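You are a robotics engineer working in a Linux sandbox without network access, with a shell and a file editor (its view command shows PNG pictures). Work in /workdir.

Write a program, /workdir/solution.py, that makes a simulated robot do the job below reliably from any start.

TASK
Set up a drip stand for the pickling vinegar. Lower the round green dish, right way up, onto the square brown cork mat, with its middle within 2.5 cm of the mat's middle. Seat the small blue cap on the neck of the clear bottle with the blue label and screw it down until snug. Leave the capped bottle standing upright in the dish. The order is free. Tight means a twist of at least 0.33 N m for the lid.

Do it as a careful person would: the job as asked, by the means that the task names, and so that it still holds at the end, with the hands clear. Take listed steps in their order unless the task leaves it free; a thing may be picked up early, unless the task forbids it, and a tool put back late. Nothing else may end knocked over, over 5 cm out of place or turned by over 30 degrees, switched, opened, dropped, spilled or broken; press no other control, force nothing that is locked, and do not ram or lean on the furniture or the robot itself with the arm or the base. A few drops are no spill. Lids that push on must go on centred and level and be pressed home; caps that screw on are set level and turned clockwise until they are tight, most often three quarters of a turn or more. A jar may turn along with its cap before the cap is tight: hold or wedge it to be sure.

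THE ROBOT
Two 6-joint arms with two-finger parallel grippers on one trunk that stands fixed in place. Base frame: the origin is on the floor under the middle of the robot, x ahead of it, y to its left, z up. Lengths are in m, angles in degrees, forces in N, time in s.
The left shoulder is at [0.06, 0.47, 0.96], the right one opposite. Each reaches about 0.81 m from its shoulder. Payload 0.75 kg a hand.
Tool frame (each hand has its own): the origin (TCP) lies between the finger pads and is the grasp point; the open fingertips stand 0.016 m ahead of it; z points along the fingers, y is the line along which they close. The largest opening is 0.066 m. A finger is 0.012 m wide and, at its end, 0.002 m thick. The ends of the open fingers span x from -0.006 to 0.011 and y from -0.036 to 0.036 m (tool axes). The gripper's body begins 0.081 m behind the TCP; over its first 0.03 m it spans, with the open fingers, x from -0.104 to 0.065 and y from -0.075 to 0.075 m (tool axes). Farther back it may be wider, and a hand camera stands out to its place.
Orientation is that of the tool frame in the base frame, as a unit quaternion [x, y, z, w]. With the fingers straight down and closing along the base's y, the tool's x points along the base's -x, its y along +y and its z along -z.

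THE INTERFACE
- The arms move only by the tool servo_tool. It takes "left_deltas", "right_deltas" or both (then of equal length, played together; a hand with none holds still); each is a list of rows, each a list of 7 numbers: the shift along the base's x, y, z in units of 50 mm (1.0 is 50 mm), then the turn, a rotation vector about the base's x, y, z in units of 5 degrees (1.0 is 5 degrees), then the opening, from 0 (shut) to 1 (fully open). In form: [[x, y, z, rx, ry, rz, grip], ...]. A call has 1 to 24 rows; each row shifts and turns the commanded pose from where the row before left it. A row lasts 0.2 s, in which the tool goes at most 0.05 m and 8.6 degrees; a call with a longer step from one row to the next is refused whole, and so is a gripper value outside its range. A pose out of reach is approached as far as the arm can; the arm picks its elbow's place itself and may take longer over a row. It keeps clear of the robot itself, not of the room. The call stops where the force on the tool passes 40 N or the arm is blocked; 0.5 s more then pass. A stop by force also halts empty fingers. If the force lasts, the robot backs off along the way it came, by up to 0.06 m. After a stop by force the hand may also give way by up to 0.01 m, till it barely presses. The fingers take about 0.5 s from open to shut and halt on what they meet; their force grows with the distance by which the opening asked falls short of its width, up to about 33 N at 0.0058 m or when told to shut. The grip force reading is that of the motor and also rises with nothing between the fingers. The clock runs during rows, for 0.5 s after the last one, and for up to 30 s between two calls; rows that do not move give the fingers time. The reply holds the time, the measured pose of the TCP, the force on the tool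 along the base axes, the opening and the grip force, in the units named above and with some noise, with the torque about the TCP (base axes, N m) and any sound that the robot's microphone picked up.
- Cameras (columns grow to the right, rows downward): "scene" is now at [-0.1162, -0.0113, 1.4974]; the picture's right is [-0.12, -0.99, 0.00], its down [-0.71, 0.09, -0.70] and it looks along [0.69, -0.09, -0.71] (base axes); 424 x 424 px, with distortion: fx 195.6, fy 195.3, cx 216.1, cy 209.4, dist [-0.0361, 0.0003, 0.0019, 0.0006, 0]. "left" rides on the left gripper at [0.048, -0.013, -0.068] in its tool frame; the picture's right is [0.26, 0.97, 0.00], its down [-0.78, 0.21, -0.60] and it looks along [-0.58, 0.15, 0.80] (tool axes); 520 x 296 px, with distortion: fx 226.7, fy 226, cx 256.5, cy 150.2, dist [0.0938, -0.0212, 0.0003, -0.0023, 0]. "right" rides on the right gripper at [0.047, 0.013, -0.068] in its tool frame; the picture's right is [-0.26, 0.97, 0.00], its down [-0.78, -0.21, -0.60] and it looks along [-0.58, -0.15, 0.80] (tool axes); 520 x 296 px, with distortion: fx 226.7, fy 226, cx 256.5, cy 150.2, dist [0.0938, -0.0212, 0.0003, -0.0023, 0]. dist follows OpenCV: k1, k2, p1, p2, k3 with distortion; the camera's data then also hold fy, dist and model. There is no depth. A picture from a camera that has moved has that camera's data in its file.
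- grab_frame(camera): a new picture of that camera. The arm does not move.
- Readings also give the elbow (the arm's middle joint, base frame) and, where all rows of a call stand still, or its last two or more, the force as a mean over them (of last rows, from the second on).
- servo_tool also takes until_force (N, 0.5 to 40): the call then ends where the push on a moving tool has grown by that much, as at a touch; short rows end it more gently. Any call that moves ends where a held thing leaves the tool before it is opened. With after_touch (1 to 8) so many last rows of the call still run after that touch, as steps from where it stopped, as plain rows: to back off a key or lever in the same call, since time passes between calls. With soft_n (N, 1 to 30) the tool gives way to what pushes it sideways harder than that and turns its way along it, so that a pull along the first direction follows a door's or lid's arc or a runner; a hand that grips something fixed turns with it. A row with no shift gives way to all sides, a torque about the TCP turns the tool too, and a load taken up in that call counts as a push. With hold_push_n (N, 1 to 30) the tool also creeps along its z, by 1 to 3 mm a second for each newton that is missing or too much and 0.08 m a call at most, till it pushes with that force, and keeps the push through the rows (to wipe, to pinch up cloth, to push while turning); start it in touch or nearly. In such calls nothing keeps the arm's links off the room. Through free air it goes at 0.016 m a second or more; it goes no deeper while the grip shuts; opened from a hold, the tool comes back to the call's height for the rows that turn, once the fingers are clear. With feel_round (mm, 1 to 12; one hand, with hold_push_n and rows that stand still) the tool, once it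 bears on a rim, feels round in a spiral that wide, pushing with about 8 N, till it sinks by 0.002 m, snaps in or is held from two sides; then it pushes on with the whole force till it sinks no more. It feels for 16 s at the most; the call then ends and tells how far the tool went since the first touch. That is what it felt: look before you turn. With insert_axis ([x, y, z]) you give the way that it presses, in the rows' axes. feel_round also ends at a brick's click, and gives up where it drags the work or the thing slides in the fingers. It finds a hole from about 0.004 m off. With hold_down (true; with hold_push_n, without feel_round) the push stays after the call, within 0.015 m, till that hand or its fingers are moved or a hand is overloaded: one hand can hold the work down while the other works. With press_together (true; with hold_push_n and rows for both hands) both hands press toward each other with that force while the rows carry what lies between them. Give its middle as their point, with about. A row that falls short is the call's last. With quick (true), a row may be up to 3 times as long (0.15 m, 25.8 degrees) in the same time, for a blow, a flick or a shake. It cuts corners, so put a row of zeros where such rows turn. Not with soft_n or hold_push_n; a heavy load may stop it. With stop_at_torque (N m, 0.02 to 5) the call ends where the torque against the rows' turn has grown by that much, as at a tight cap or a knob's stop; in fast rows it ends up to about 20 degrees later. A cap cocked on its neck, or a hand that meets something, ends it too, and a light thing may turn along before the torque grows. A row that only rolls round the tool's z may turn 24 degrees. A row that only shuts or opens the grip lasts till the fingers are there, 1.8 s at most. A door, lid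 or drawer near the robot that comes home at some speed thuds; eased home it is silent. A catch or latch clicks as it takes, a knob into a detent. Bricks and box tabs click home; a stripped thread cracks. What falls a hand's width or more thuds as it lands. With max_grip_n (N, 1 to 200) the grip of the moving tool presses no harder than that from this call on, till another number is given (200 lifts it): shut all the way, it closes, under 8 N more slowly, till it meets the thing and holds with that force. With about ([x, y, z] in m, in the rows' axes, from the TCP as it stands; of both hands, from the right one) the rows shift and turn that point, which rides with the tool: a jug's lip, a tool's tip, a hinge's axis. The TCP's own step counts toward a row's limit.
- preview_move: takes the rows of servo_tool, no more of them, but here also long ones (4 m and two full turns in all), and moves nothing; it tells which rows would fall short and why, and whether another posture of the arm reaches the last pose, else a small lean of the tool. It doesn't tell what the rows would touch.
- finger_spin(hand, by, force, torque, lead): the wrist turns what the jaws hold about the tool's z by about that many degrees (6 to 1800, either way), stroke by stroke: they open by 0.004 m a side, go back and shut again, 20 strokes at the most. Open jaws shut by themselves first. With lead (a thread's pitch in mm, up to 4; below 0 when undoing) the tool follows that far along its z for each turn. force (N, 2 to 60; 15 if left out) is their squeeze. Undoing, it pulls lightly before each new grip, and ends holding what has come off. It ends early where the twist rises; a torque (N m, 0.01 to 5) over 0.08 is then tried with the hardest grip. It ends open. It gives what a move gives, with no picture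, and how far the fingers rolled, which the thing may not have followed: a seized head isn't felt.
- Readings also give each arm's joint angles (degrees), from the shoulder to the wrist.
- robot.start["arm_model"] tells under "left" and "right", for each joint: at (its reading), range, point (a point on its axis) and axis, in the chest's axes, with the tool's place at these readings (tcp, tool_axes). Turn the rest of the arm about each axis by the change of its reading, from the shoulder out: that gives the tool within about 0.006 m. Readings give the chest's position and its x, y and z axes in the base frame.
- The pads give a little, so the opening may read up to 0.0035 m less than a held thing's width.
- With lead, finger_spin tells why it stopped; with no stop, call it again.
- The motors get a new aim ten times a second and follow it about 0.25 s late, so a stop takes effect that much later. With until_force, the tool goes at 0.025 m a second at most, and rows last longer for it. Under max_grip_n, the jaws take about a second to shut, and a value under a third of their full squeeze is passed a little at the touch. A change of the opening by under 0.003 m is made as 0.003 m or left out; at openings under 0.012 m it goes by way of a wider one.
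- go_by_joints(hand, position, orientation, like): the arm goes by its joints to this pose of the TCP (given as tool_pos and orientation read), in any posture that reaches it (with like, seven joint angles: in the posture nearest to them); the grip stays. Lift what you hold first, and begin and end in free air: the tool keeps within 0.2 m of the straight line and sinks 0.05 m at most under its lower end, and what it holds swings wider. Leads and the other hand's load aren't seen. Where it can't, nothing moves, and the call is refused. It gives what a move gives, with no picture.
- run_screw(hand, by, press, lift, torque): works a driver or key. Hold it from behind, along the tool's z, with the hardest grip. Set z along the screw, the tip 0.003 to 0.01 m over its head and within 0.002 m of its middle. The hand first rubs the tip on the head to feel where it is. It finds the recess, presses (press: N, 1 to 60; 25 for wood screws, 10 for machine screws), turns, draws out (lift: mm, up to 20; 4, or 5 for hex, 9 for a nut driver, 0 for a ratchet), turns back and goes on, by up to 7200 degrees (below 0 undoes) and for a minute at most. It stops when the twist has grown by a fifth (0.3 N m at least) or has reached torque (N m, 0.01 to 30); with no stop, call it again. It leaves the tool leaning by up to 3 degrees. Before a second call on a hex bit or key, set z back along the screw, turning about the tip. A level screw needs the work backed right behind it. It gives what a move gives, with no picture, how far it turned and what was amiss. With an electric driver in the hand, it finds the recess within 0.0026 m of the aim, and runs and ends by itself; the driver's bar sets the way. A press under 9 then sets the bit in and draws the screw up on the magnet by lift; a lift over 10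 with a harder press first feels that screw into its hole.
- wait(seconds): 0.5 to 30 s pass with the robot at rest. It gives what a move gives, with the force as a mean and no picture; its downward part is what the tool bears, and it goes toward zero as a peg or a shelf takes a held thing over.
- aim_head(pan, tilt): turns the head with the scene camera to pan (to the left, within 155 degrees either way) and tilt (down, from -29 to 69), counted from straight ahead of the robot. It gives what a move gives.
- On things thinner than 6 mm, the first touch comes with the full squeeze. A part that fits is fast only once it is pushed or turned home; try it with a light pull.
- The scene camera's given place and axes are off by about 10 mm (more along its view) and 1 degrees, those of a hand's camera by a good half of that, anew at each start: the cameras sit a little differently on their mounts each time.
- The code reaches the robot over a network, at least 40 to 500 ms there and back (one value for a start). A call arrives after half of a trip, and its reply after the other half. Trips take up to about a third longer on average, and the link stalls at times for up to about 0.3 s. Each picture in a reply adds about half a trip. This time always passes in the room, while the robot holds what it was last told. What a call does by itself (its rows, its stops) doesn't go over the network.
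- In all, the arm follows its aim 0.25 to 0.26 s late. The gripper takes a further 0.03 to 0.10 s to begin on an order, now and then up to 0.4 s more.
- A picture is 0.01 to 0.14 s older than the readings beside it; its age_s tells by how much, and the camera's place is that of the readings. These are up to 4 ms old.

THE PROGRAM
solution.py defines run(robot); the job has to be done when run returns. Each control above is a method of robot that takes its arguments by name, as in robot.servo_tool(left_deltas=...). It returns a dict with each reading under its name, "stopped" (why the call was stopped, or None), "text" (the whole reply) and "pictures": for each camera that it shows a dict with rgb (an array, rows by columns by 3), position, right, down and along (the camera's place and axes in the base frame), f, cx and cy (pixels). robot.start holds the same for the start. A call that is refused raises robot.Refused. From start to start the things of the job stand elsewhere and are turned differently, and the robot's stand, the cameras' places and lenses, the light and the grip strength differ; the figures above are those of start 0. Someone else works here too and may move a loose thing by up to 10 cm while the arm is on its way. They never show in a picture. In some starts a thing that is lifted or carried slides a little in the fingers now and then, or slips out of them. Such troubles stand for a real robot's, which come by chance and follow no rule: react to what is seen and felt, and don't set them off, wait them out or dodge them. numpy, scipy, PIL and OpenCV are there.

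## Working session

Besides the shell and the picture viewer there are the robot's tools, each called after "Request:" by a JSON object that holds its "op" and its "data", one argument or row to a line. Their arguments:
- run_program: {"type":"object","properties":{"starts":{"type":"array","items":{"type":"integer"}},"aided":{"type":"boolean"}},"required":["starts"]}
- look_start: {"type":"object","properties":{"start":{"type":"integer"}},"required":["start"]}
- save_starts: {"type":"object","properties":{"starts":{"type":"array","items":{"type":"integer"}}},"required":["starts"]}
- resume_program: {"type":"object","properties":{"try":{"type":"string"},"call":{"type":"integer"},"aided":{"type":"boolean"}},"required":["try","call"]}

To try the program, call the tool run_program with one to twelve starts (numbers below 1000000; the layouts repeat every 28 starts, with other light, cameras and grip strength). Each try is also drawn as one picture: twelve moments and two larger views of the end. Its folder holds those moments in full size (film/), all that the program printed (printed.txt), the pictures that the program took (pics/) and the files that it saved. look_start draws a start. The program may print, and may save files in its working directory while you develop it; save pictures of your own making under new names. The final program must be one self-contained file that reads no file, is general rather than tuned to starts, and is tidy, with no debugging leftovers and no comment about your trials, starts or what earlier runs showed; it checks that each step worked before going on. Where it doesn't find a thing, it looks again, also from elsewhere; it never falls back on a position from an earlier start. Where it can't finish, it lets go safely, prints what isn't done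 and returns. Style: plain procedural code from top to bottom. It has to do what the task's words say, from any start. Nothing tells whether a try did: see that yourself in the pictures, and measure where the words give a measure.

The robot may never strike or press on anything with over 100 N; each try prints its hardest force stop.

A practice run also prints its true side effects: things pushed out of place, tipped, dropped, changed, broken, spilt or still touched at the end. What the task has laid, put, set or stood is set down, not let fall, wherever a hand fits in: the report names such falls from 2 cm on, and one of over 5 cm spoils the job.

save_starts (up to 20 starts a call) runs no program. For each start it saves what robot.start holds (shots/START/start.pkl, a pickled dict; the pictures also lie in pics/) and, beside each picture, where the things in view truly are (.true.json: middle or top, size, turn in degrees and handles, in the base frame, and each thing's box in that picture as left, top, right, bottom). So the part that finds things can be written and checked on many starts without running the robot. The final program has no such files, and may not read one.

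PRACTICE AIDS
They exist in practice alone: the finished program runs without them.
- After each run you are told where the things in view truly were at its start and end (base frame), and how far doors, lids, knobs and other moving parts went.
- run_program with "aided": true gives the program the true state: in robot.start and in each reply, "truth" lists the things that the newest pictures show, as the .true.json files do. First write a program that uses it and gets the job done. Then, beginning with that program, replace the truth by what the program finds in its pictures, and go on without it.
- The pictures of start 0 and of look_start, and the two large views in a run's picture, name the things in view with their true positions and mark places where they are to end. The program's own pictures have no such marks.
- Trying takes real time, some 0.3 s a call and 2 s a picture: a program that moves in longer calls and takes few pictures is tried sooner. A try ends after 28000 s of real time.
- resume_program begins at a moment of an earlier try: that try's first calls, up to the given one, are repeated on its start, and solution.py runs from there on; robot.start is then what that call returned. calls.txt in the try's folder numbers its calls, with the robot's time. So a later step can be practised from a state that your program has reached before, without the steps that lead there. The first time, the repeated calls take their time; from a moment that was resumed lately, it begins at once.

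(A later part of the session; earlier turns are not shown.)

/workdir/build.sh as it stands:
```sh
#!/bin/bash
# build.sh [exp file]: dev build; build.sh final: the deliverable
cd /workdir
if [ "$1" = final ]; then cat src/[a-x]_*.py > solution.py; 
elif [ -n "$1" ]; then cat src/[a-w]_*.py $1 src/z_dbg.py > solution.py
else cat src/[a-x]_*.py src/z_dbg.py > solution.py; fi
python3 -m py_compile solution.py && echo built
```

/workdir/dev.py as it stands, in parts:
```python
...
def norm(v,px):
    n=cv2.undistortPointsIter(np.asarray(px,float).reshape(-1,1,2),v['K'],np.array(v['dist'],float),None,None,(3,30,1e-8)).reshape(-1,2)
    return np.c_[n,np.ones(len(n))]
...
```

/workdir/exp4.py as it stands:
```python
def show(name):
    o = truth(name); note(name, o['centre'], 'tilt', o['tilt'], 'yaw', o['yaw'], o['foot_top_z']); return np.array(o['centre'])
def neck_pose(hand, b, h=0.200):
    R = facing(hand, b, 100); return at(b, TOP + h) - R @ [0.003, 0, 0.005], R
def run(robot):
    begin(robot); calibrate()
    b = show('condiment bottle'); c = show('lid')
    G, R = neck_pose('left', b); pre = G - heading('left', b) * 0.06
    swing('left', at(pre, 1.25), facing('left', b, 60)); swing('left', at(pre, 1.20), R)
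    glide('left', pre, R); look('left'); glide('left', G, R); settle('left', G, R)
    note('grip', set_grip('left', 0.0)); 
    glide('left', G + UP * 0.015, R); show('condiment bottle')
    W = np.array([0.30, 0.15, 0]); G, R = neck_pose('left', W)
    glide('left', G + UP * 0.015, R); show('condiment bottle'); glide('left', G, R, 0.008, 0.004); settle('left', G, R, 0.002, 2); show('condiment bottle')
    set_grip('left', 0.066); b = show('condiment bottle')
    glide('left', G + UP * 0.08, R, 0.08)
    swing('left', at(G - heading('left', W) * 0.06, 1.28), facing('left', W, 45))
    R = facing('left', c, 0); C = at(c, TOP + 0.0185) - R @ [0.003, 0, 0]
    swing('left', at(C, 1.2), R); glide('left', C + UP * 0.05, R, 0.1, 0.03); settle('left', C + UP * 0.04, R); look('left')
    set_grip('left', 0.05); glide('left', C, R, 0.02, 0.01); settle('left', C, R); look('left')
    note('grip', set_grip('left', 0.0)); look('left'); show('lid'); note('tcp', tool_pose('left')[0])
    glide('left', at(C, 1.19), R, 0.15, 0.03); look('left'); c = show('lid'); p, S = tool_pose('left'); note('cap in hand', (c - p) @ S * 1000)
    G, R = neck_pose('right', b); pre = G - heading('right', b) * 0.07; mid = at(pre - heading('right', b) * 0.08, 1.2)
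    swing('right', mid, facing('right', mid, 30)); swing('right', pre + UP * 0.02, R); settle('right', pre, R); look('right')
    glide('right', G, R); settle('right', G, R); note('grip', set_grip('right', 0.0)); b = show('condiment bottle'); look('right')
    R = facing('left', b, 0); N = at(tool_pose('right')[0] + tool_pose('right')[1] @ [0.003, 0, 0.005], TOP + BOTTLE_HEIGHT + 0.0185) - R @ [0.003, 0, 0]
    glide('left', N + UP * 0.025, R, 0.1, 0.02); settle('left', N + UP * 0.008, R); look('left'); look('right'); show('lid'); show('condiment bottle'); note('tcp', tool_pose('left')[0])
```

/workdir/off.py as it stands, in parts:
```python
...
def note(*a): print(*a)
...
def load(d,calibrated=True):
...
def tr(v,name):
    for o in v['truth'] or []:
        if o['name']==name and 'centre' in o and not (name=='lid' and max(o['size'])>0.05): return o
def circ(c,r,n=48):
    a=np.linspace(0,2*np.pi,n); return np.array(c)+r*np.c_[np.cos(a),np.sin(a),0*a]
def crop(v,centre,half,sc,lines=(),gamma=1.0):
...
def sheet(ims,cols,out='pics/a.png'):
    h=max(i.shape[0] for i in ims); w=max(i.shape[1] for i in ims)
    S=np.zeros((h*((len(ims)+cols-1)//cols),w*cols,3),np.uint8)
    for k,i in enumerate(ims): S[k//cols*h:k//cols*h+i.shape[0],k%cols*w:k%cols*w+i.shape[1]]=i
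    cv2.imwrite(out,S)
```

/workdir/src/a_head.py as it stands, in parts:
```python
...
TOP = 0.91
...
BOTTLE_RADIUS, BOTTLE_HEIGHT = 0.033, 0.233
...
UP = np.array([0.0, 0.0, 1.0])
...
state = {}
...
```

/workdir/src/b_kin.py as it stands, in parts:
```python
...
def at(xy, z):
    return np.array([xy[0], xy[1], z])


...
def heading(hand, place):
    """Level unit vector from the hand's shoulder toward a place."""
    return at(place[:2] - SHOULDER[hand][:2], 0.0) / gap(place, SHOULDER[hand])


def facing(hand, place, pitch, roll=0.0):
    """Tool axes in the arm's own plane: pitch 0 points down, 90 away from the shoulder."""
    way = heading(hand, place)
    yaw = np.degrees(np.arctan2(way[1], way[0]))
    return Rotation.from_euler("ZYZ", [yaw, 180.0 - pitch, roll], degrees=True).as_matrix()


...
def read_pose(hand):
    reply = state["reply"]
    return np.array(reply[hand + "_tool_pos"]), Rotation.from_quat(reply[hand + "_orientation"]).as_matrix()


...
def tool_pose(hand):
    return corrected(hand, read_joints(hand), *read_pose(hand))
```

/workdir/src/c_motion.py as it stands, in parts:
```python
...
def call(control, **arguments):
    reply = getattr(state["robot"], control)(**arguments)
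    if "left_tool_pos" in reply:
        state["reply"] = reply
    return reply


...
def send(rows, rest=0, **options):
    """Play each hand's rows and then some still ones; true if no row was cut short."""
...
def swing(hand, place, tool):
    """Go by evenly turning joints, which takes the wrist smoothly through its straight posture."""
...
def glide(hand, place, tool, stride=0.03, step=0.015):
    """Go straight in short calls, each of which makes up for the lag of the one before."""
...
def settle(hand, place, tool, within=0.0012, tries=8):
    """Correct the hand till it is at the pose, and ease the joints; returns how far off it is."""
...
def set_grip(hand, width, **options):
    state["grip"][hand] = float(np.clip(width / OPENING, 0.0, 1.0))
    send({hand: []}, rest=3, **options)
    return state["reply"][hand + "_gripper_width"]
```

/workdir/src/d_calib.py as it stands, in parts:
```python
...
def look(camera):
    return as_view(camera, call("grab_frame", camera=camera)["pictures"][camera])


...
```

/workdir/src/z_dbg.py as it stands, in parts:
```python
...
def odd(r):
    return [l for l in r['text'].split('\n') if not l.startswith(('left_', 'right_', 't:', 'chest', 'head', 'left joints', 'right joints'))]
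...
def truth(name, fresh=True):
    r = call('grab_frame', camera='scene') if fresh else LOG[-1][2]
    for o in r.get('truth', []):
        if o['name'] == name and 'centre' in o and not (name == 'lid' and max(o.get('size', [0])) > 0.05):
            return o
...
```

```bash
cd /workdir && cat runs/009_start12/notes.txt | cut -c1-170 | tr -s ' '
```

```text
[27] condiment bottle [0.382, 0.153, 1.026] tilt 0 yaw 132.0 [0.91, 1.143]
[28] lid [0.37, 0.32, 0.919] tilt 0 yaw -90.0 [0.91, 0.928]
[37] settle left 0 [-2.9 0.3 2.4] [-0.2 -0.1 0.1] dq [ 0.47 -0.65 0.26 0.7 0.21 -0.51] [-9.7, 6.8, 2.2]
[38] settle left 1 [-2.2 1.3 2.2] [-0. -0.4 -0. ] dq [ 0.08 -0.58 0.35 0. -0.08 -0.29] [9.7, -7.2, -4.8]
[39] settle left 2 [ 0.4 0.6 -2.2] [ 0.2 0.2 -0.1] dq [-0.24 0.13 0.18 -0.47 -0.04 0.41] [11.6, -10.1, -4.0]
[40] settle left 3 [ 1.3 0. -1.8] [ 0.3 0.4 -0. ] dq [-0.2 0.11 -0.11 -0.26 0.52 0.26] [1.8, -3.5, 5.0]
[41] settle left 4 [0.7 0.4 1.5] [-0.5 -0.4 -0.1] dq [-0.23 0.22 -0.05 -0.38 -0.79 0.42] [-5.2, 2.1, -3.7]
[42] settle left 5 [ 0.4 -0.5 0. ] [-0.2 0.1 0.1] dq [ 0.13 0.14 -0.1 0.37 -0.1 -0.1 ] [-5.1, 2.1, 1.2]
[43] eased [ 0.3 -0.5 -0.8] [3.3, -2.6, -3.7]
[44] grip 0.0244
[46] condiment bottle [0.381, 0.151, 1.027] tilt 1 yaw 133.0 [0.91, 1.144]
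[50] condiment bottle [0.3, 0.146, 1.041] tilt 1 yaw 124.0 [0.923, 1.158]
[52] settle left 0 [ 0.2 0.3 -1.8] [ 0.1 0.1 -0.1] dq [-0.17 0.14 0.16 -0.31 -0.1 0.29] [-1.4, -0.5, 5.9]
[53] eased [ 0. 0.1 -1.7] [1.5, -2.0, -0.9]
[54] condiment bottle [0.301, 0.148, 1.027] tilt 2 yaw 124.0 [0.91, 1.145]
[56] condiment bottle [0.303, 0.146, 1.026] tilt 0 yaw 124.0 [0.91, 1.143]
[64] settle left 0 [ 1.2 0. -14.7] [ 0.5 1. -0.2] dq [-0.12 1.67 0.92 0.04 -1.47 -0.3 ] [1.6, 0.3, 6.5]
[65] settle left 1 [ 0.4 0.1 -0.2] [-0.1 -0. -0.2] dq [-0.1 0.01 0.02 0.12 -0.11 -0.35] [1.4, -0.8, 6.6]
[66] eased [0.5 0.4 0.8] [-3.0, 1.2, -1.8]
[70] settle left 0 [ 1.2 -1.4 0.3] [0.1 0.1 0.1] dq [ 0.15 0.36 -0.53 -0.06 0.32 0.32] [0.6, -1.7, 7.1]
[71] settle left 1 [ 0.9 -1. 3.2] [ 0. -0.2 0.1] dq [ 0.16 -0.16 -0.48 -0.14 0.45 0.37] [-12.6, 6.7, -2.8]
[72] settle left 2 [0.4 0.7 0.8] [ 0. -0.2 0.1] dq [-0.06 -0.17 0.04 -0.13 -0.05 0.13] [-0.8, 1.8, -8.1]
[73] eased [0.2 0.4 0.6] [1.5, -1.3, -2.3]
[75] grip 0.0304
[77] lid [0.369, 0.318, 0.919] tilt 0 yaw -90.0 [0.91, 0.928]
[77] tcp [0.3727 0.3186 0.9279]
[81] lid [0.371, 0.316, 1.187] tilt 1 yaw -90.0 [1.177, 1.196]
[81] cap in hand [ 3.0588 -3.384 7.3409]
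[84] settle right 0 [ -0.9 -1.6 -15.8] [ 0.2 -0.2 -0. ] dq [ 0.04 1.31 1.74 0.04 -3.34 -0.17] [8.2, 16.8, -1.6]
[85] settle right 1 [ 1.8 0.7 -2.5] [-0.8 0.6 -0.4] dq [ 0.02 0.01 -0.21 0.68 1.2 -0.33] [1.3, 2.7, 6.3]
[86] settle right 2 [-0.2 0.8 2.2] [ 0.4 -0.1 -0.1] dq [ 0.15 0.05 -0.28 0.46 -0.15 -0.33] [-1.7, -5.8, -3.4]
[87] settle right 3 [-0.8 0.7 1.3] [ 0.2 -0.2 0.4] dq [-0.08 0.05 -0.16 -0.79 -0.18 0.56] [-3.9, -13.9, 0.4]
[88] settle right 4 [ 0.8 -0.5 0.1] [-0. -0.2 -0.1] dq [-0.13 0. 0.04 -0.15 -0.13 -0.11] [-6.1, -13.0, 1.2]
[89] eased [ 0.8 -0.4 -0.8] [-0.3, -3.8, -0.6]
[93] settle right 0 [-0.9 0.2 1.6] [ 0.3 -0.4 -0.1] dq [ 0.11 0.02 -0.03 0.24 -0.44 -0.43] [-7.1, -16.8, -0.6]
[94] settle right 1 [-0.7 -1.3 -3.2] [-0.2 0.3 0.1] dq [-0. -0.12 0.64 -0.1 -0.21 0.31] [-5.3, -12.7, -0.9]
[95] settle right 2 [ 0. -0.6 -0.7] [ 0.1 0.2 -0.1] dq [ 0.02 -0.05 0.22 0.25 -0.15 -0.01] [6.2, 15.6, -0.3]
[96] eased [ 0.1 -0.4 -0.9] [-1.7, 0.4, -1.4]
[97] grip 0.0262
[98] condiment bottle [0.304, 0.146, 1.027] tilt 0 yaw 124.0 [0.91, 1.143]
[101] settle left 0 [ 2.4 1.5 -17. ] [-0.1 -0.1 -0.2] dq [-0.41 -3.17 8.71 0.03 -5.69 -0.63] [-12.9, 19.4, -21.7]
[102] settle left 1 [0.5 3. 1.5] [-0.3 -0.2 0.4] dq [-0.32 -0.75 0.81 0.02 -0.43 0.12] [14.2, -20.5, 16.8]
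[103] settle left 2 [-0.6 -0.9 0.7] [-0.2 -0.3 0. ] dq [ 0.19 -0.11 0.03 -0.1 -0.24 0.17] [14.9, -20.5, 17.5]
[104] settle left 3 [-0.6 -0.7 0.7] [0.4 0.2 0. ] dq [ 0.17 0.59 -1.04 -0.1 0.9 0.17] [16.4, -20.2, 18.5]
[105] settle left 4 [ 1.8 -1.1 -2. ] [0.3 0.2 0.3] dq [-0.11 0.66 -0.57 0.01 0.31 0.18] [-10.5, 15.8, -17.0]
[106] settle left 5 [ 1. -0.2 -0.9] [-0.2 -0.1 -0.1] dq [-0.13 -0.17 0.44 0.07 -0.53 -0.18] [-14.7, 16.9, -19.0]
[107] settle left 6 [-1.1 0.8 0.5] [-0. 0. -0.2] dq [ 0.03 -0.3 0.37 0.07 -0.07 -0.17] [13.7, -19.4, 17.4]
[108] settle left 7 [-0.4 1. 1.5] [-0. -0.2 -0.1] dq [ 0.03 -0.24 0.05 -0.15 0.03 -0.11] [15.4, -20.7, 16.8]
[109] settle left 8 [ 0. -0.9 0.9] [-0.4 -0.2 0. ] dq [ 0.02 -0.07 -0.1 0.14 -0.25 0.1 ] [9.6, -12.2, 7.6]
[110] eased [-0.4 -1.3 0.8] [-8.1, 8.5, -13.0]
[113] lid [0.301, 0.147, 1.159] tilt 0 yaw -117.0 [1.15, 1.168]
[114] condiment bottle [0.304, 0.146, 1.027] tilt 0 yaw 124.0 [0.91, 1.143]
[114] tcp [0.3044 0.1459 1.1687]
```

```bash
cd /workdir && cat > t12.py <<'E'
from off import *
L,V=load(sys.argv[1]); ims=[]
for v in V:
    if v['call'] in map(int,sys.argv[2:]):
        im=cv2.resize(v['rgb'][:,:,::-1],None,fx=1.5,fy=1.5,interpolation=cv2.INTER_CUBIC)
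        if v['camera']!='scene': im=im[::-1,::-1].copy()
        cv2.putText(im,f"{v['call']} {v['camera']}",(3,14),0,0.5,(0,255,255),1); ims.append(im)
sheet(ims,2)
E
python3 t12.py runs/009_start12 34 67 80 90 111 112
```

```text
(no output)
```

View /workdir/pics/a.png

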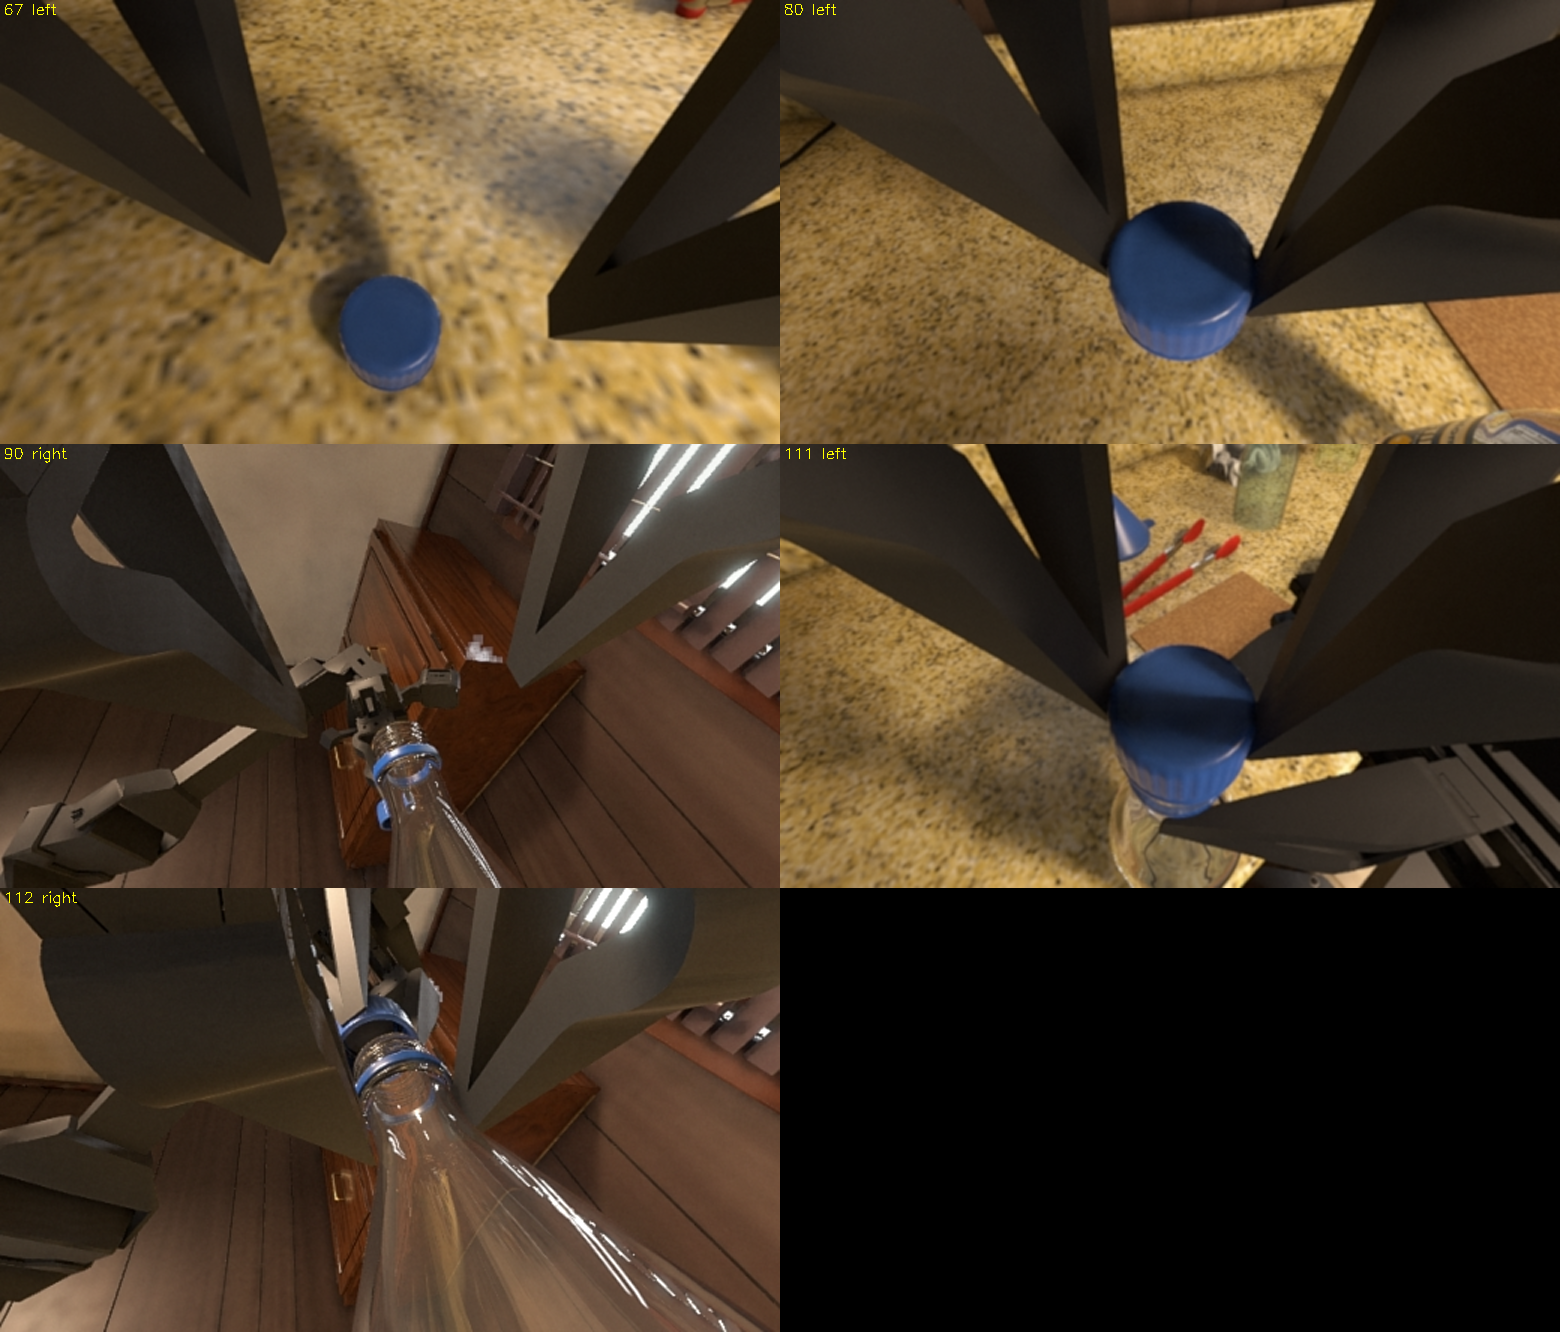

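```bash
cd /workdir && cat > mkresume.py <<'E'
import sys,pickle,base64
s=pickle.load(open(sys.argv[1]+'/state.pkl','rb')); k=int(sys.argv[2])
L=pickle.load(open(sys.argv[1]+'/log.pkl','rb'))
s={a:b for a,b in s.items() if a not in ('reply','data','views')}
for n,kw,r in L[:k+1]:
    for h in ('left','right'):
        if h+'_deltas' in kw and n=='servo_tool': s['grip'][h]=kw[h+'_deltas'][-1][6]
s['lead']={h:v*0 for h,v in s['lead'].items()}
print("import base64,pickle\ndef resume(robot):\n    state.update(pickle.loads(base64.b64decode(%r))); state.update(robot=robot, reply=robot.start)\n    if 'left_tool_pos' not in robot.start: call('wait', seconds=0.5)\n"%base64.b64encode(pickle.dumps(s)))
print('''def show(name):
    o = truth(name)
    if o: note(name, o['centre'], 'tilt', o['tilt'], 'yaw', o['yaw'], o['foot_top_z']); return np.array(o['centre'])
def tell(r, hand='left'):
    p, R = tool_pose(hand); note(round(r['t'], 1), p, 'lean', np.round(np.degrees(R[:2, 2]), 1), 'q6', r[hand + '_joint angles'][6], r[hand + '_ft_force'], r[hand + '_moment'], r[hand + '_gripper_width'], r[hand + '_grasp_force'], 'STOP' if r['stopped'] else '', odd(r))
''')
E
python3 mkresume.py runs/009_start12 110 > exp5.py; cat >> exp5.py <<'E'
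def run(robot):
    resume(robot); tell(state['reply'])
    p, R = tool_pose('left')
    glide('left', p - UP * 0.006, R); tell(state['reply'])
    tell(call('servo_tool', left_deltas=[[0] * 7] * 6, hold_push_n=8, feel_round=5)); show('lid'); show('condiment bottle'); look('left'); look('right')
    for k in range(2):
        tell(call('finger_spin', hand='left', by=900, force=20, torque=0.45, lead=3)); show('lid'); show('condiment bottle'); look('left'); look('right')
E
./build.sh exp5.py
```

```text
built
```

Request:
{"op": "resume_program", "data": {
  "try": "runs/009_start12",
  "call": 110,
  "aided": true
}}

```text
start 12: the program ran to its end; ended at 208 s after 16 calls; force stops 0; side effects: vinegar bottle is still touched; vinegar bottle/cap is still touched; picture: runs/010_start12/film.png
truly, at the start (base frame, m): nut dish middle [0.385, -0.245, 0.93], turned 155.0 degrees; cork trivet middle [0.426, -0.049, 0.913], turned 90.0 degrees; condiment bottle middle [0.382, 0.153, 1.026], turned 132.0 degrees; nut dish top [0.385, -0.245, 0.914], turned 155.0 degrees; apple ring middle [0.31, -0.53, 0.913], turned -90.0 degrees; apple ring middle [0.385, -0.53, 0.913], turned -90.0 degrees; lid middle [0.37, 0.32, 0.919], turned -90.0 degrees; apple ring middle [0.46, -0.53, 0.913], turned -90.0 degrees; popping corn cup middle [0.34, 0.7, 0.94], turned -90.0 degrees; lid middle [0.63, -0.485, 0.999], turned -90.0 degrees; screw-top jelly jar middle [0.63, -0.485, 0.956], turned -90.0 degrees; popper switch middle [0.463, 0.78, 0.954], turned to 0.0 degrees (shut 0.0, open 60.0); pint canning jar middle [0.6, -0.255, 0.971], turned -90.0 degrees; dehydrator top tray middle [0.597, -0.76, 1.077], slid to 0.0 (shut 0.0, open 0.19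); popper hood middle [0.548, 0.819, 1.169], turned to -0.0 degrees (shut 0.0, open 100.0); jar cabinet right drawer middle [0.462, 0.474, 0.755], slid to 0.0 (shut 0.0, open 0.368)
truly, at the end (base frame, m): nut dish middle [0.385, -0.245, 0.93], turned 155.0 degrees; cork trivet middle [0.426, -0.049, 0.913], turned 90.0 degrees; condiment bottle middle [0.307, 0.145, 1.027], turned 123.0 degrees; lid middle [0.306, 0.144, 1.139], turned 87.0 degrees; tongs middle [0.586, -0.039, 0.925], turned -80.0 degrees; window cabinet left drawer middle [0.463, -0.056, 0.756], slid to 0.0 (shut 0.0, open 0.368)
truly, parts that move: popper switch turns from 0 (shut) to 60 (open) degrees: 0 at the start, 0 to 0 on the way, 0 at the end; dehydrator top tray slides from 0 (shut) to 190 (open) mm: 0 at the start, 0 to 0 on the way, 0 at the end; popper hood turns from 0 (shut) to 100 (open) degrees: -0 at the start, -0 to -0 on the way, -0 at the end; jar cabinet right drawer slides from 0 (shut) to 368 (open) mm: 0 at the start, 0 to 0 on the way, 0 at the end; window cabinet right drawer slides from 0 (shut) to 368 (open) mm: 0 at the start, 0 to 0 on the way, 0 at the end; dehydrator middle tray slides from 0 (shut) to 190 (open) mm: 0 at the start, 0 to 0 on the way, 0 at the end; blind slat turns from 0 (shut) to 72 (open) degrees: 0 at the start, 0 to 0 on the way, 0 at the end; blind slat turns from 0 (shut) to 72 (open) degrees: 0 at the start, 0 to 0 on the way, 0 at the end
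```

```bash
cd /workdir && cat $(ls -d runs/* | tail -1)/notes.txt | cut -c1-900 | tr -s ' '
```

```text
[0] 140.2 [0.3048 0.1458 1.1686] lean [-0.1 0.3] q6 -1.6 [-8.4, 7.2, -13.6] [-0.3, -0.33, 0.09] 0.0304 29.6 []
[1] 141.0 [0.3058 0.1446 1.1634] lean [-0.1 0.3] q6 -1.7 [14.5, -21.0, 17.1] [0.29, 0.28, 0.02] 0.0304 29.7 []
[2] 148.7 [0.3084 0.1445 1.1478] lean [ 1.9 -1.9] q6 -2.0 [-3.2, 3.1, -4.0] [-0.22, -0.34, 0.04] 0.03 29.5 STOP ['the left tool went since the first touch: [0.0042, -0.0018, -0.0136]', 'stopped in row 6 (left hand): it sank and bears again, or is held from two sides; the commanded pose is now the measured one']
[3] lid [0.305, 0.145, 1.141] tilt 0 yaw -108.0 [1.132, 1.15]
[4] condiment bottle [0.305, 0.145, 1.027] tilt 0 yaw 124.0 [0.91, 1.144]
[7] 180.8 [0.3049 0.1489 1.1478] lean [ 2.2 -1.1] q6 -175.3 [6.9, -5.9, 6.1] [-0.02, 0.15, 0.01] 0.0304 17.6 STOP ['fingers rolled: 164.0', 'strokes: 5', 'stopped: the arm has no room for the strokes']
[8] lid [0.306, 0.144, 1.139] tilt 1 yaw 88.0 [1.13, 1.148]
[9] condiment bottle [0.307, 0.145, 1.027] tilt 1 yaw 123.0 [0.91, 1.144]
[12] 207.4 [0.3048 0.1491 1.1489] lean [ 2.1 -1.1] q6 -175.4 [1.3, 1.1, 0.3] [-0.14, -0.13, -0.03] 0.0304 17.5 STOP ['fingers rolled: 3.0', 'strokes: 3', 'stopped: the arm has no room for the strokes']
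[13] lid [0.306, 0.144, 1.139] tilt 1 yaw 87.0 [1.13, 1.148]
[14] condiment bottle [0.307, 0.145, 1.027] tilt 1 yaw 123.0 [0.91, 1.144]
```

View /workdir/runs/010_start12/film.png

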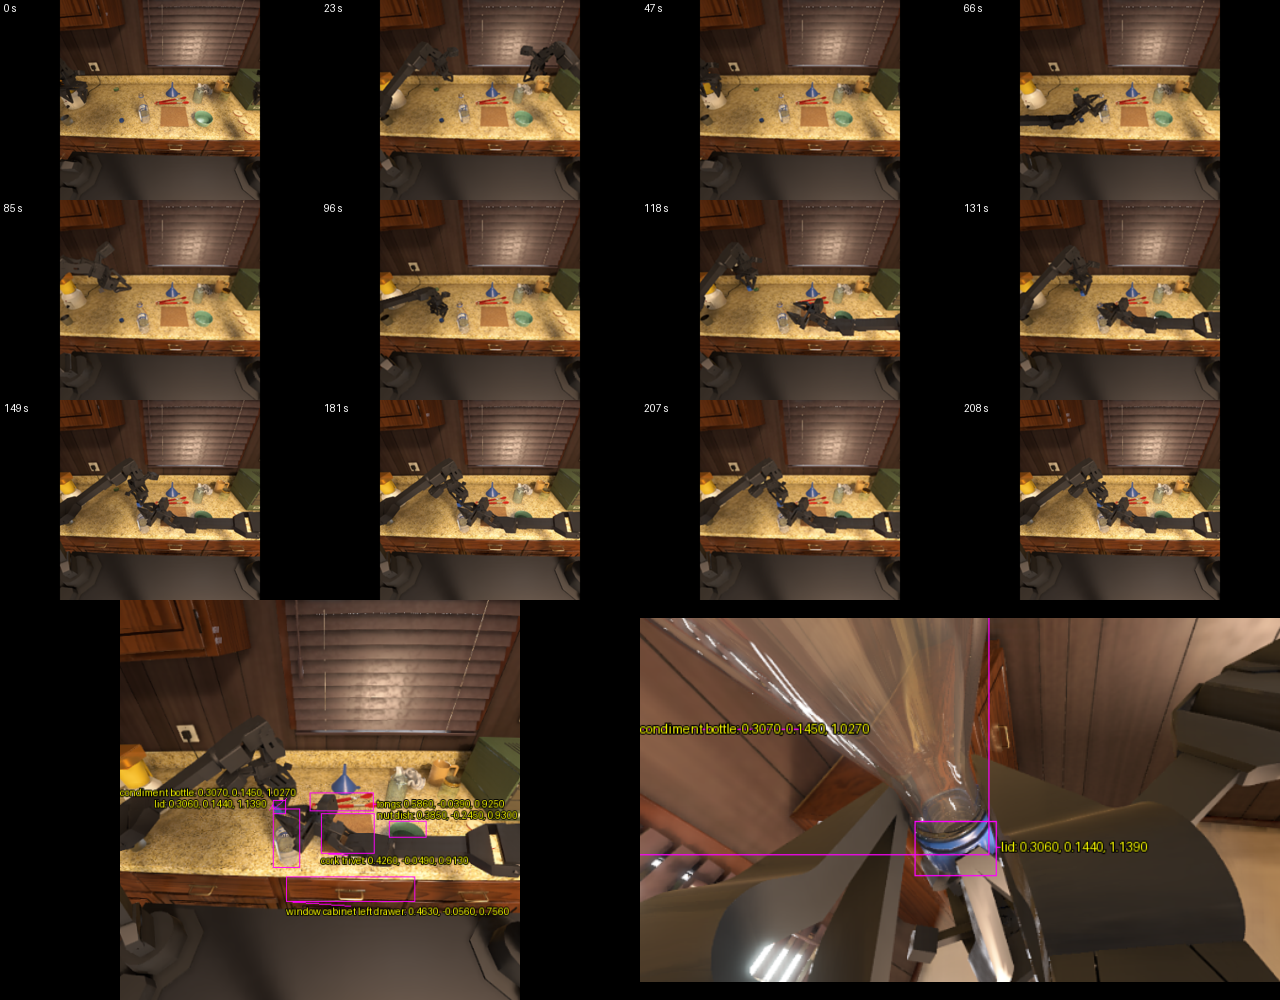

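```bash
cd /workdir && python3 mkresume.py runs/009_start12 110 > exp5.py; cat >> exp5.py <<'E'
def roll(by, step, **options):
    count = int(abs(by) / step) + 1
    row = np.r_[0, 0, 0, read_pose('left')[1][:, 2] * by / count / 5.0]
    return send({'left': [row] * count}, **options)
def run(robot):
    resume(robot); tell(state['reply'])
    p, R = tool_pose('left')
    glide('left', p - UP * 0.006, R); tell(state['reply'])
    tell(call('servo_tool', left_deltas=[[0] * 7] * 6, hold_push_n=8, feel_round=5)); show('lid'); show('condiment bottle')
    for k in range(4):
        while state['reply']['left_joint angles'][6] > -150:
            ok = roll(min(60, state['reply']['left_joint angles'][6] + 165), 8, stop_at_torque=0.4, hold_push_n=5); tell(state['reply']); show('lid'); show('condiment bottle')
            if not ok: break
        if not ok: break
        set_grip('left', 0.045); tell(state['reply']); roll(-320, 20); tell(state['reply']); set_grip('left', 0.0); tell(state['reply'])
    look('left'); look('right')
E
./build.sh exp5.py
```

```text
built
```

Request:
{"op": "resume_program", "data": {
  "try": "runs/009_start12",
  "call": 110,
  "aided": true
}}

```text
start 12: the program ran to its end; ended at 170 s after 21 calls; force stops 0; side effects: none; picture: runs/011_start12/film.png
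truly, at the start (base frame, m): nut dish middle [0.385, -0.245, 0.93], turned 155.0 degrees; cork trivet middle [0.426, -0.049, 0.913], turned 90.0 degrees; condiment bottle middle [0.382, 0.153, 1.026], turned 132.0 degrees; nut dish top [0.385, -0.245, 0.914], turned 155.0 degrees; apple ring middle [0.31, -0.53, 0.913], turned -90.0 degrees; apple ring middle [0.385, -0.53, 0.913], turned -90.0 degrees; lid middle [0.37, 0.32, 0.919], turned -90.0 degrees; apple ring middle [0.46, -0.53, 0.913], turned -90.0 degrees; popping corn cup middle [0.34, 0.7, 0.94], turned -90.0 degrees; lid middle [0.63, -0.485, 0.999], turned -90.0 degrees; screw-top jelly jar middle [0.63, -0.485, 0.956], turned -90.0 degrees; popper switch middle [0.463, 0.78, 0.954], turned to 0.0 degrees (shut 0.0, open 60.0); pint canning jar middle [0.6, -0.255, 0.971], turned -90.0 degrees; dehydrator top tray middle [0.597, -0.76, 1.077], slid to 0.0 (shut 0.0, open 0.19); popper hood middle [0.548, 0.819, 1.169], turned to -0.0 degrees (shut 0.0, open 100.0); jar cabinet right drawer middle [0.462, 0.474, 0.755], slid to 0.0 (shut 0.0, open 0.368)
truly, at the end (base frame, m): nut dish middle [0.385, -0.245, 0.93], turned 155.0 degrees; cork trivet middle [0.426, -0.049, 0.913], turned 90.0 degrees; condiment bottle middle [0.357, 0.162, 1.026], turned 49.0 degrees; lid middle [0.357, 0.162, 1.138], turned -74.0 degrees; tongs middle [0.586, -0.039, 0.925], turned -80.0 degrees; window cabinet left drawer middle [0.463, -0.056, 0.756], slid to 0.0 (shut 0.0, open 0.368)
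truly, parts that move: popper switch turns from 0 (shut) to 60 (open) degrees: 0 at the start, 0 to 0 on the way, 0 at the end; dehydrator top tray slides from 0 (shut) to 190 (open) mm: 0 at the start, 0 to 0 on the way, 0 at the end; popper hood turns from 0 (shut) to 100 (open) degrees: -0 at the start, -0 to -0 on the way, -0 at the end; jar cabinet right drawer slides from 0 (shut) to 368 (open) mm: 0 at the start, 0 to 0 on the way, 0 at the end; window cabinet left drawer slides from 0 (shut) to 368 (open) mm: 0 at the start, 0 to 0 on the way, 0 at the end
```

```bash
cd /workdir && cat $(ls -d runs/* | tail -1)/notes.txt | cut -c1-600 | tr -s ' '
```

```text
[0] 140.2 [0.3048 0.1458 1.1686] lean [-0.1 0.3] q6 -1.6 [-8.4, 7.2, -13.6] [-0.3, -0.33, 0.09] 0.0304 29.6 []
[1] 141.0 [0.3058 0.1446 1.1634] lean [-0.1 0.3] q6 -1.7 [14.5, -21.0, 17.1] [0.29, 0.27, 0.02] 0.0304 29.7 []
[2] 150.1 [0.3075 0.1449 1.1481] lean [ 2.3 -2.4] q6 -1.9 [3.4, -5.4, 6.7] [0.22, 0.03, 0.03] 0.0302 29.5 STOP ['the left tool went since the first touch: [0.0033, -0.0014, -0.0134]', 'stopped in row 6 (left hand): it sank and bears again, or is held from two sides; the commanded pose is now the measured one']
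[3] lid [0.305, 0.145, 1.141] tilt 0 yaw -110.0 [1.131, 1.15]
[4] condiment bottle [0.304, 0.146, 1.027] tilt 0 yaw 124.0 [0.91, 1.143]
[5] 152.6 [0.303 0.144 1.1472] lean [ 1.4 -3.6] q6 -61.4 [6.7, -12.3, 26.0] [0.57, 0.77, 0.07] 0.0304 29.5 []
[6] lid [0.306, 0.145, 1.14] tilt 0 yaw -169.0 [1.131, 1.149]
[7] condiment bottle [0.306, 0.145, 1.027] tilt 0 yaw 124.0 [0.91, 1.143]
[8] 155.1 [0.3032 0.1472 1.1457] lean [ 1.2 -3.6] q6 -121.6 [-8.9, 9.8, -0.6] [0.14, -0.04, 0.14] 0.0304 29.5 []
[9] lid [0.309, 0.144, 1.139] tilt 0 yaw 131.0 [1.13, 1.149]
[10] condiment bottle [0.308, 0.144, 1.027] tilt 1 yaw 123.0 [0.91, 1.144]
[11] 157.5 [0.3062 0.15 1.1448] lean [ 1.4 -4. ] q6 -165.2 [-4.7, 10.8, 2.7] [-0.38, -0.24, 0.18] 0.0304 29.8 []
[12] lid [0.311, 0.142, 1.139] tilt 1 yaw 88.0 [1.13, 1.149]
[13] condiment bottle [0.31, 0.144, 1.027] tilt 1 yaw 122.0 [0.91, 1.144]
[14] 159.2 [0.3065 0.1458 1.1387] lean [ 0.9 -3.8] q6 -165.6 [3.2, -3.1, 9.1] [0.28, 0.36, -0.01] 0.0452 0.1 []
[15] 161.7 [0.2882 0.1378 1.1397] lean [-1.4 -3.4] q6 -36.0 [-1.6, 12.9, -3.1] [-0.08, 0.04, 0.08] 0.0452 0.0 STOP ['stops so far: 1', 'stopped in row 10 (left hand): the arm was blocked (hand on the other arm); the commanded pose is now the measured one']
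[16] 167.7 [0.2935 0.1414 1.1395] lean [-0.7 -3.2] q6 -39.0 [8.0, 5.3, 5.9] [0.48, -0.1, -0.42] 0.0146 30.1 ['stops so far: 1']
[17] 169.2 [0.2936 0.1419 1.1393] lean [-0.8 -3.4] q6 -54.0 [0.2, -0.6, 2.4] [0.21, 0.22, -0.09] 0.0 23.4 STOP ['stops so far: 1', 'stopped in row 5 (left hand): the torque grew by the amount asked; the commanded pose is now the measured one']
[18] lid [0.357, 0.162, 1.138] tilt 0 yaw -74.0 [1.129, 1.147]
[19] condiment bottle [0.357, 0.162, 1.026] tilt 0 yaw 49.0 [0.91, 1.143]
```

```bash
cd /workdir && python3 - <<'E'
s=open('exp4.py').read()
s=s[:s.index("    G, R = neck_pose('right', b)")]
s=s.replace("C = at(c, TOP + 0.0185) - R @ [0.003, 0, 0]","C = at(c, TOP + 0.021)")
s=s.replace("glide('left', G + UP * 0.015, R); show('condiment bottle')\n    W","glide('left', G + UP * 0.015, R); settle('left', G + UP * 0.015, R, 0.004, 3); show('condiment bottle')\n    W")
s+='''    R = facing('right', b, 105); G = at(b, TOP + 0.178) - R @ [0.003, 0, 0.0]
    pre = G - heading('right', b) * 0.07; mid = at(pre - heading('right', b) * 0.08, 1.2)
    swing('right', mid, facing('right', mid, 30)); swing('right', pre + UP * 0.02, R); settle('right', pre, R, 0.003); look('right')
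    glide('right', G, R); settle('right', G, R); note('grip', set_grip('right', 0.0)); b = show('condiment bottle'); look('right'); note('right', tool_pose('right')[0] - G)
    R = facing('left', b, 0, 165); N = at(b, TOP + BOTTLE_HEIGHT + 0.021)
    swing('left', at(tool_pose('left')[0], 1.2), facing('left', c, 0, 165))
    glide('left', N + UP * 0.025, R, 0.1, 0.02); settle('left', N + UP * 0.02, R); look('left'); settle('left', N + UP * 0.008, R); look('left'); look('right'); show('lid'); show('condiment bottle'); note('tcp', tool_pose('left')[0]); call('wait', seconds=0.5)
'''
open('exp4.py','w').write(s)
E
./build.sh exp4.py
```

```text
built
```

Request:
{"op": "run_program", "data": {
  "starts": [12],
  "aided": true
}}

```text
start 12: the program ran to its end; ended at 153 s after 116 calls; force stops 0; side effects: vinegar bottle is still touched; vinegar bottle/cap is still touched; picture: runs/012_start12/film.png
truly, at the start (base frame, m): nut dish middle [0.385, -0.245, 0.93], turned 155.0 degrees; cork trivet middle [0.426, -0.049, 0.913], turned 90.0 degrees; condiment bottle middle [0.382, 0.153, 1.026], turned 132.0 degrees; nut dish top [0.385, -0.245, 0.914], turned 155.0 degrees; apple ring middle [0.31, -0.53, 0.913], turned -90.0 degrees; apple ring middle [0.385, -0.53, 0.913], turned -90.0 degrees; lid middle [0.37, 0.32, 0.919], turned -90.0 degrees; apple ring middle [0.46, -0.53, 0.913], turned -90.0 degrees; popping corn cup middle [0.34, 0.7, 0.94], turned -90.0 degrees; lid middle [0.63, -0.485, 0.999], turned -90.0 degrees; screw-top jelly jar middle [0.63, -0.485, 0.956], turned -90.0 degrees; popper switch middle [0.463, 0.78, 0.954], turned to 0.0 degrees (shut 0.0, open 60.0); pint canning jar middle [0.6, -0.255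, 0.971], turned -90.0 degrees; dehydrator top tray middle [0.597, -0.76, 1.077], slid to 0.0 (shut 0.0, open 0.19); popper hood middle [0.548, 0.819, 1.169], turned to -0.0 degrees (shut 0.0, open 100.0); jar cabinet right drawer middle [0.462, 0.474, 0.755], slid to 0.0 (shut 0.0, open 0.368)
truly, at the end (base frame, m): nut dish middle [0.385, -0.245, 0.93], turned 155.0 degrees; cork trivet middle [0.426, -0.049, 0.913], turned 90.0 degrees; condiment bottle middle [0.303, 0.145, 1.027], turned 124.0 degrees; nut dish top [0.385, -0.245, 0.914], turned 155.0 degrees; lid middle [0.306, 0.139, 1.16], turned 92.0 degrees; tongs middle [0.586, -0.039, 0.925], turned -80.0 degrees; window cabinet left drawer middle [0.463, -0.056, 0.756], slid to 0.0 (shut 0.0, open 0.368)
truly, parts that move: popper switch turns from 0 (shut) to 60 (open) degrees: 0 at the start, 0 to 0 on the way, 0 at the end; dehydrator top tray slides from 0 (shut) to 190 (open) mm: 0 at the start, 0 to 0 on the way, 0 at the end; popper hood turns from 0 (shut) to 100 (open) degrees: -0 at the start, -0 to -0 on the way, -0 at the end; jar cabinet right drawer slides from 0 (shut) to 368 (open) mm: 0 at the start, 0 to 0 on the way, 0 at the end; window cabinet right drawer slides from 0 (shut) to 368 (open) mm: 0 at the start, 0 to 0 on the way, 0 at the end; dehydrator middle tray slides from 0 (shut) to 190 (open) mm: 0 at the start, 0 to 0 on the way, 0 at the end; blind slat turns from 0 (shut) to 72 (open) degrees: 0 at the start, 0 to 0 on the way, 0 at the end; blind slat turns from 0 (shut) to 72 (open) degrees: 0 at the start, 0 to 0 on the way, 0 at the end
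```

```bash
cd /workdir && D=$(ls -d runs/* | tail -1); grep -v "settle\|eased" $D/notes.txt | cut -c1-200 | tr -s ' '; tail -3 $D/calls.txt | cut -c1-150; grep -c settle $D/notes.txt
```

```text
[27] condiment bottle [0.382, 0.153, 1.026] tilt 0 yaw 132.0 [0.91, 1.143]
[28] lid [0.37, 0.32, 0.919] tilt 0 yaw -90.0 [0.91, 0.928]
[40] grip 0.0244
[44] condiment bottle [0.381, 0.149, 1.04] tilt 1 yaw 132.0 [0.922, 1.157]
[48] condiment bottle [0.299, 0.148, 1.045] tilt 2 yaw 124.0 [0.927, 1.163]
[55] condiment bottle [0.3, 0.148, 1.027] tilt 2 yaw 124.0 [0.909, 1.145]
[57] condiment bottle [0.303, 0.146, 1.026] tilt 0 yaw 124.0 [0.91, 1.143]
[76] grip 0.0304
[78] lid [0.369, 0.318, 0.919] tilt 0 yaw -90.0 [0.91, 0.928]
[78] tcp [0.3701 0.3196 0.9301]
[82] lid [0.368, 0.315, 1.182] tilt 1 yaw -75.0 [1.173, 1.191]
[82] cap in hand [ 0.2134 -3.8647 10.0124]
[99] grip 0.0352
[100] condiment bottle [0.303, 0.145, 1.027] tilt 0 yaw 124.0 [0.91, 1.143]
[101] right [-0.0019 0.0002 0.002 ]
[114] lid [0.306, 0.139, 1.16] tilt 1 yaw 92.0 [1.151, 1.169]
[115] condiment bottle [0.303, 0.145, 1.027] tilt 0 yaw 124.0 [0.91, 1.143]
[115] tcp [0.3033 0.1449 1.1717]
114 151.5 s grab_frame
115 151.6 s grab_frame
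116 152.8 s wait
26
```

```bash
cd /workdir && cat > t13.py <<'E'
from off import *
L,V=load(sys.argv[1]); ims=[]
def near(k,name):
    best=None
    for v in sorted(V,key=lambda v:(abs(v['call']-k),-v['call'])):
        o=tr(v,name)
        if o: return o
for v in V:
    if v['call'] in map(int,sys.argv[2:]):
        c=np.array(near(v['call'],'lid')['centre']); b=np.array(near(v['call'],'condiment bottle')['centre'])
        lines=[(circ(c+UP*.009,.016),(0,255,0)),(circ(c-UP*.009,.016),(0,255,0)),(circ(at(b,TOP+.213),.016),(0,0,255)),(circ(at(b,TOP+.218),.016),(0,0,255))]
        if v['camera']=='left':
            state['reply']=v['reply']; p,R=tool_pose('left'); print(v['call'],'cap-tcp tool',(c-p)@R*1000,'base',(c-p)*1000,'cam in tool',(v['place']-p)@R*1000)
            lines.append((np.array([p-R[:,2]*.02,p,p+R[:,2]*.02]),(0,255,255)))
        ims.append(crop(v,c if np.linalg.norm(c-v['place'])<.16 else at(b,1.12),85,3,lines,0.7))
sheet(ims,3)
E
cat runs/012_start12/calls.txt | grep -n grab | tail -18 | awk '{printf "%s ", $1}'; echo; python3 t13.py runs/012_start12 69 75 77 81 106 112 113 101 93 94 95;  python3 - <<'E'
import pickle,numpy as np
for d in ('006','009','012'):
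    s=pickle.load(open(f'/workdir/runs/{d}_start12/state.pkl','rb'))
    for h in ('left','right'): print(d,h,np.round(np.degrees(s['offsets'][h]),2),np.round(s['mounts'][h][:3]*1000,1),np.round(np.degrees(s['mounts'][h][3:]),2))
E
```

```text
44:44 48:48 55:55 57:57 68:68 75:75 77:77 78:78 81:81 82:82 90:90 100:100 101:101 109:109 112:112 113:113 114:114 115:115 
75 cap-tcp tool [ 0.3944  0.257  11.1306] base [ -0.2337   0.4088 -11.1306] cam in tool [ 39.0389  -7.3167 -59.6866]
77 cap-tcp tool [ 0.3335 -1.9357 11.1291] base [ -1.1344  -1.5913 -11.1309] cam in tool [ 39.0841  -7.2277 -59.6889]
81 cap-tcp tool [ 0.2134 -3.8647 10.0124] base [ -1.7556  -3.4088 -10.0263] cam in tool [ 38.7017  -7.4212 -60.176 ]
112 cap-tcp tool [ 5.7967  2.9939 11.6742] base [  2.7201  -5.9305 -11.674 ] cam in tool [ 41.2807  -6.9649 -59.759 ]
006 left [ 0.16  0.19  0.09 -1.96  0.53  1.54] [ 3.4  1.9 11.8] [ 0.24 -0.06 -0.11]
006 right [-0.1  -0.01 -0.19  1.62 -0.64  0.83] [  5.1  -2.4 -10.2] [0.16 0.07 0.04]
009 left [ 0.2   0.15  0.09 -1.93  0.57  1.56] [ 3.5  1.7 12.1] [ 0.23 -0.05 -0.09]
009 right [-0.13 -0.02 -0.19  1.62 -0.6   0.83] [  5.2  -2.5 -10.4] [0.16 0.04 0.03]
012 left [ 0.2   0.16  0.07 -1.93  0.58  1.56] [ 3.4  1.7 12.1] [ 0.24 -0.05 -0.09]
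012 right [-0.12 -0.01 -0.21  1.62 -0.6   0.83] [  5.2  -2.5 -10.4] [0.16 0.05 0.03]
```

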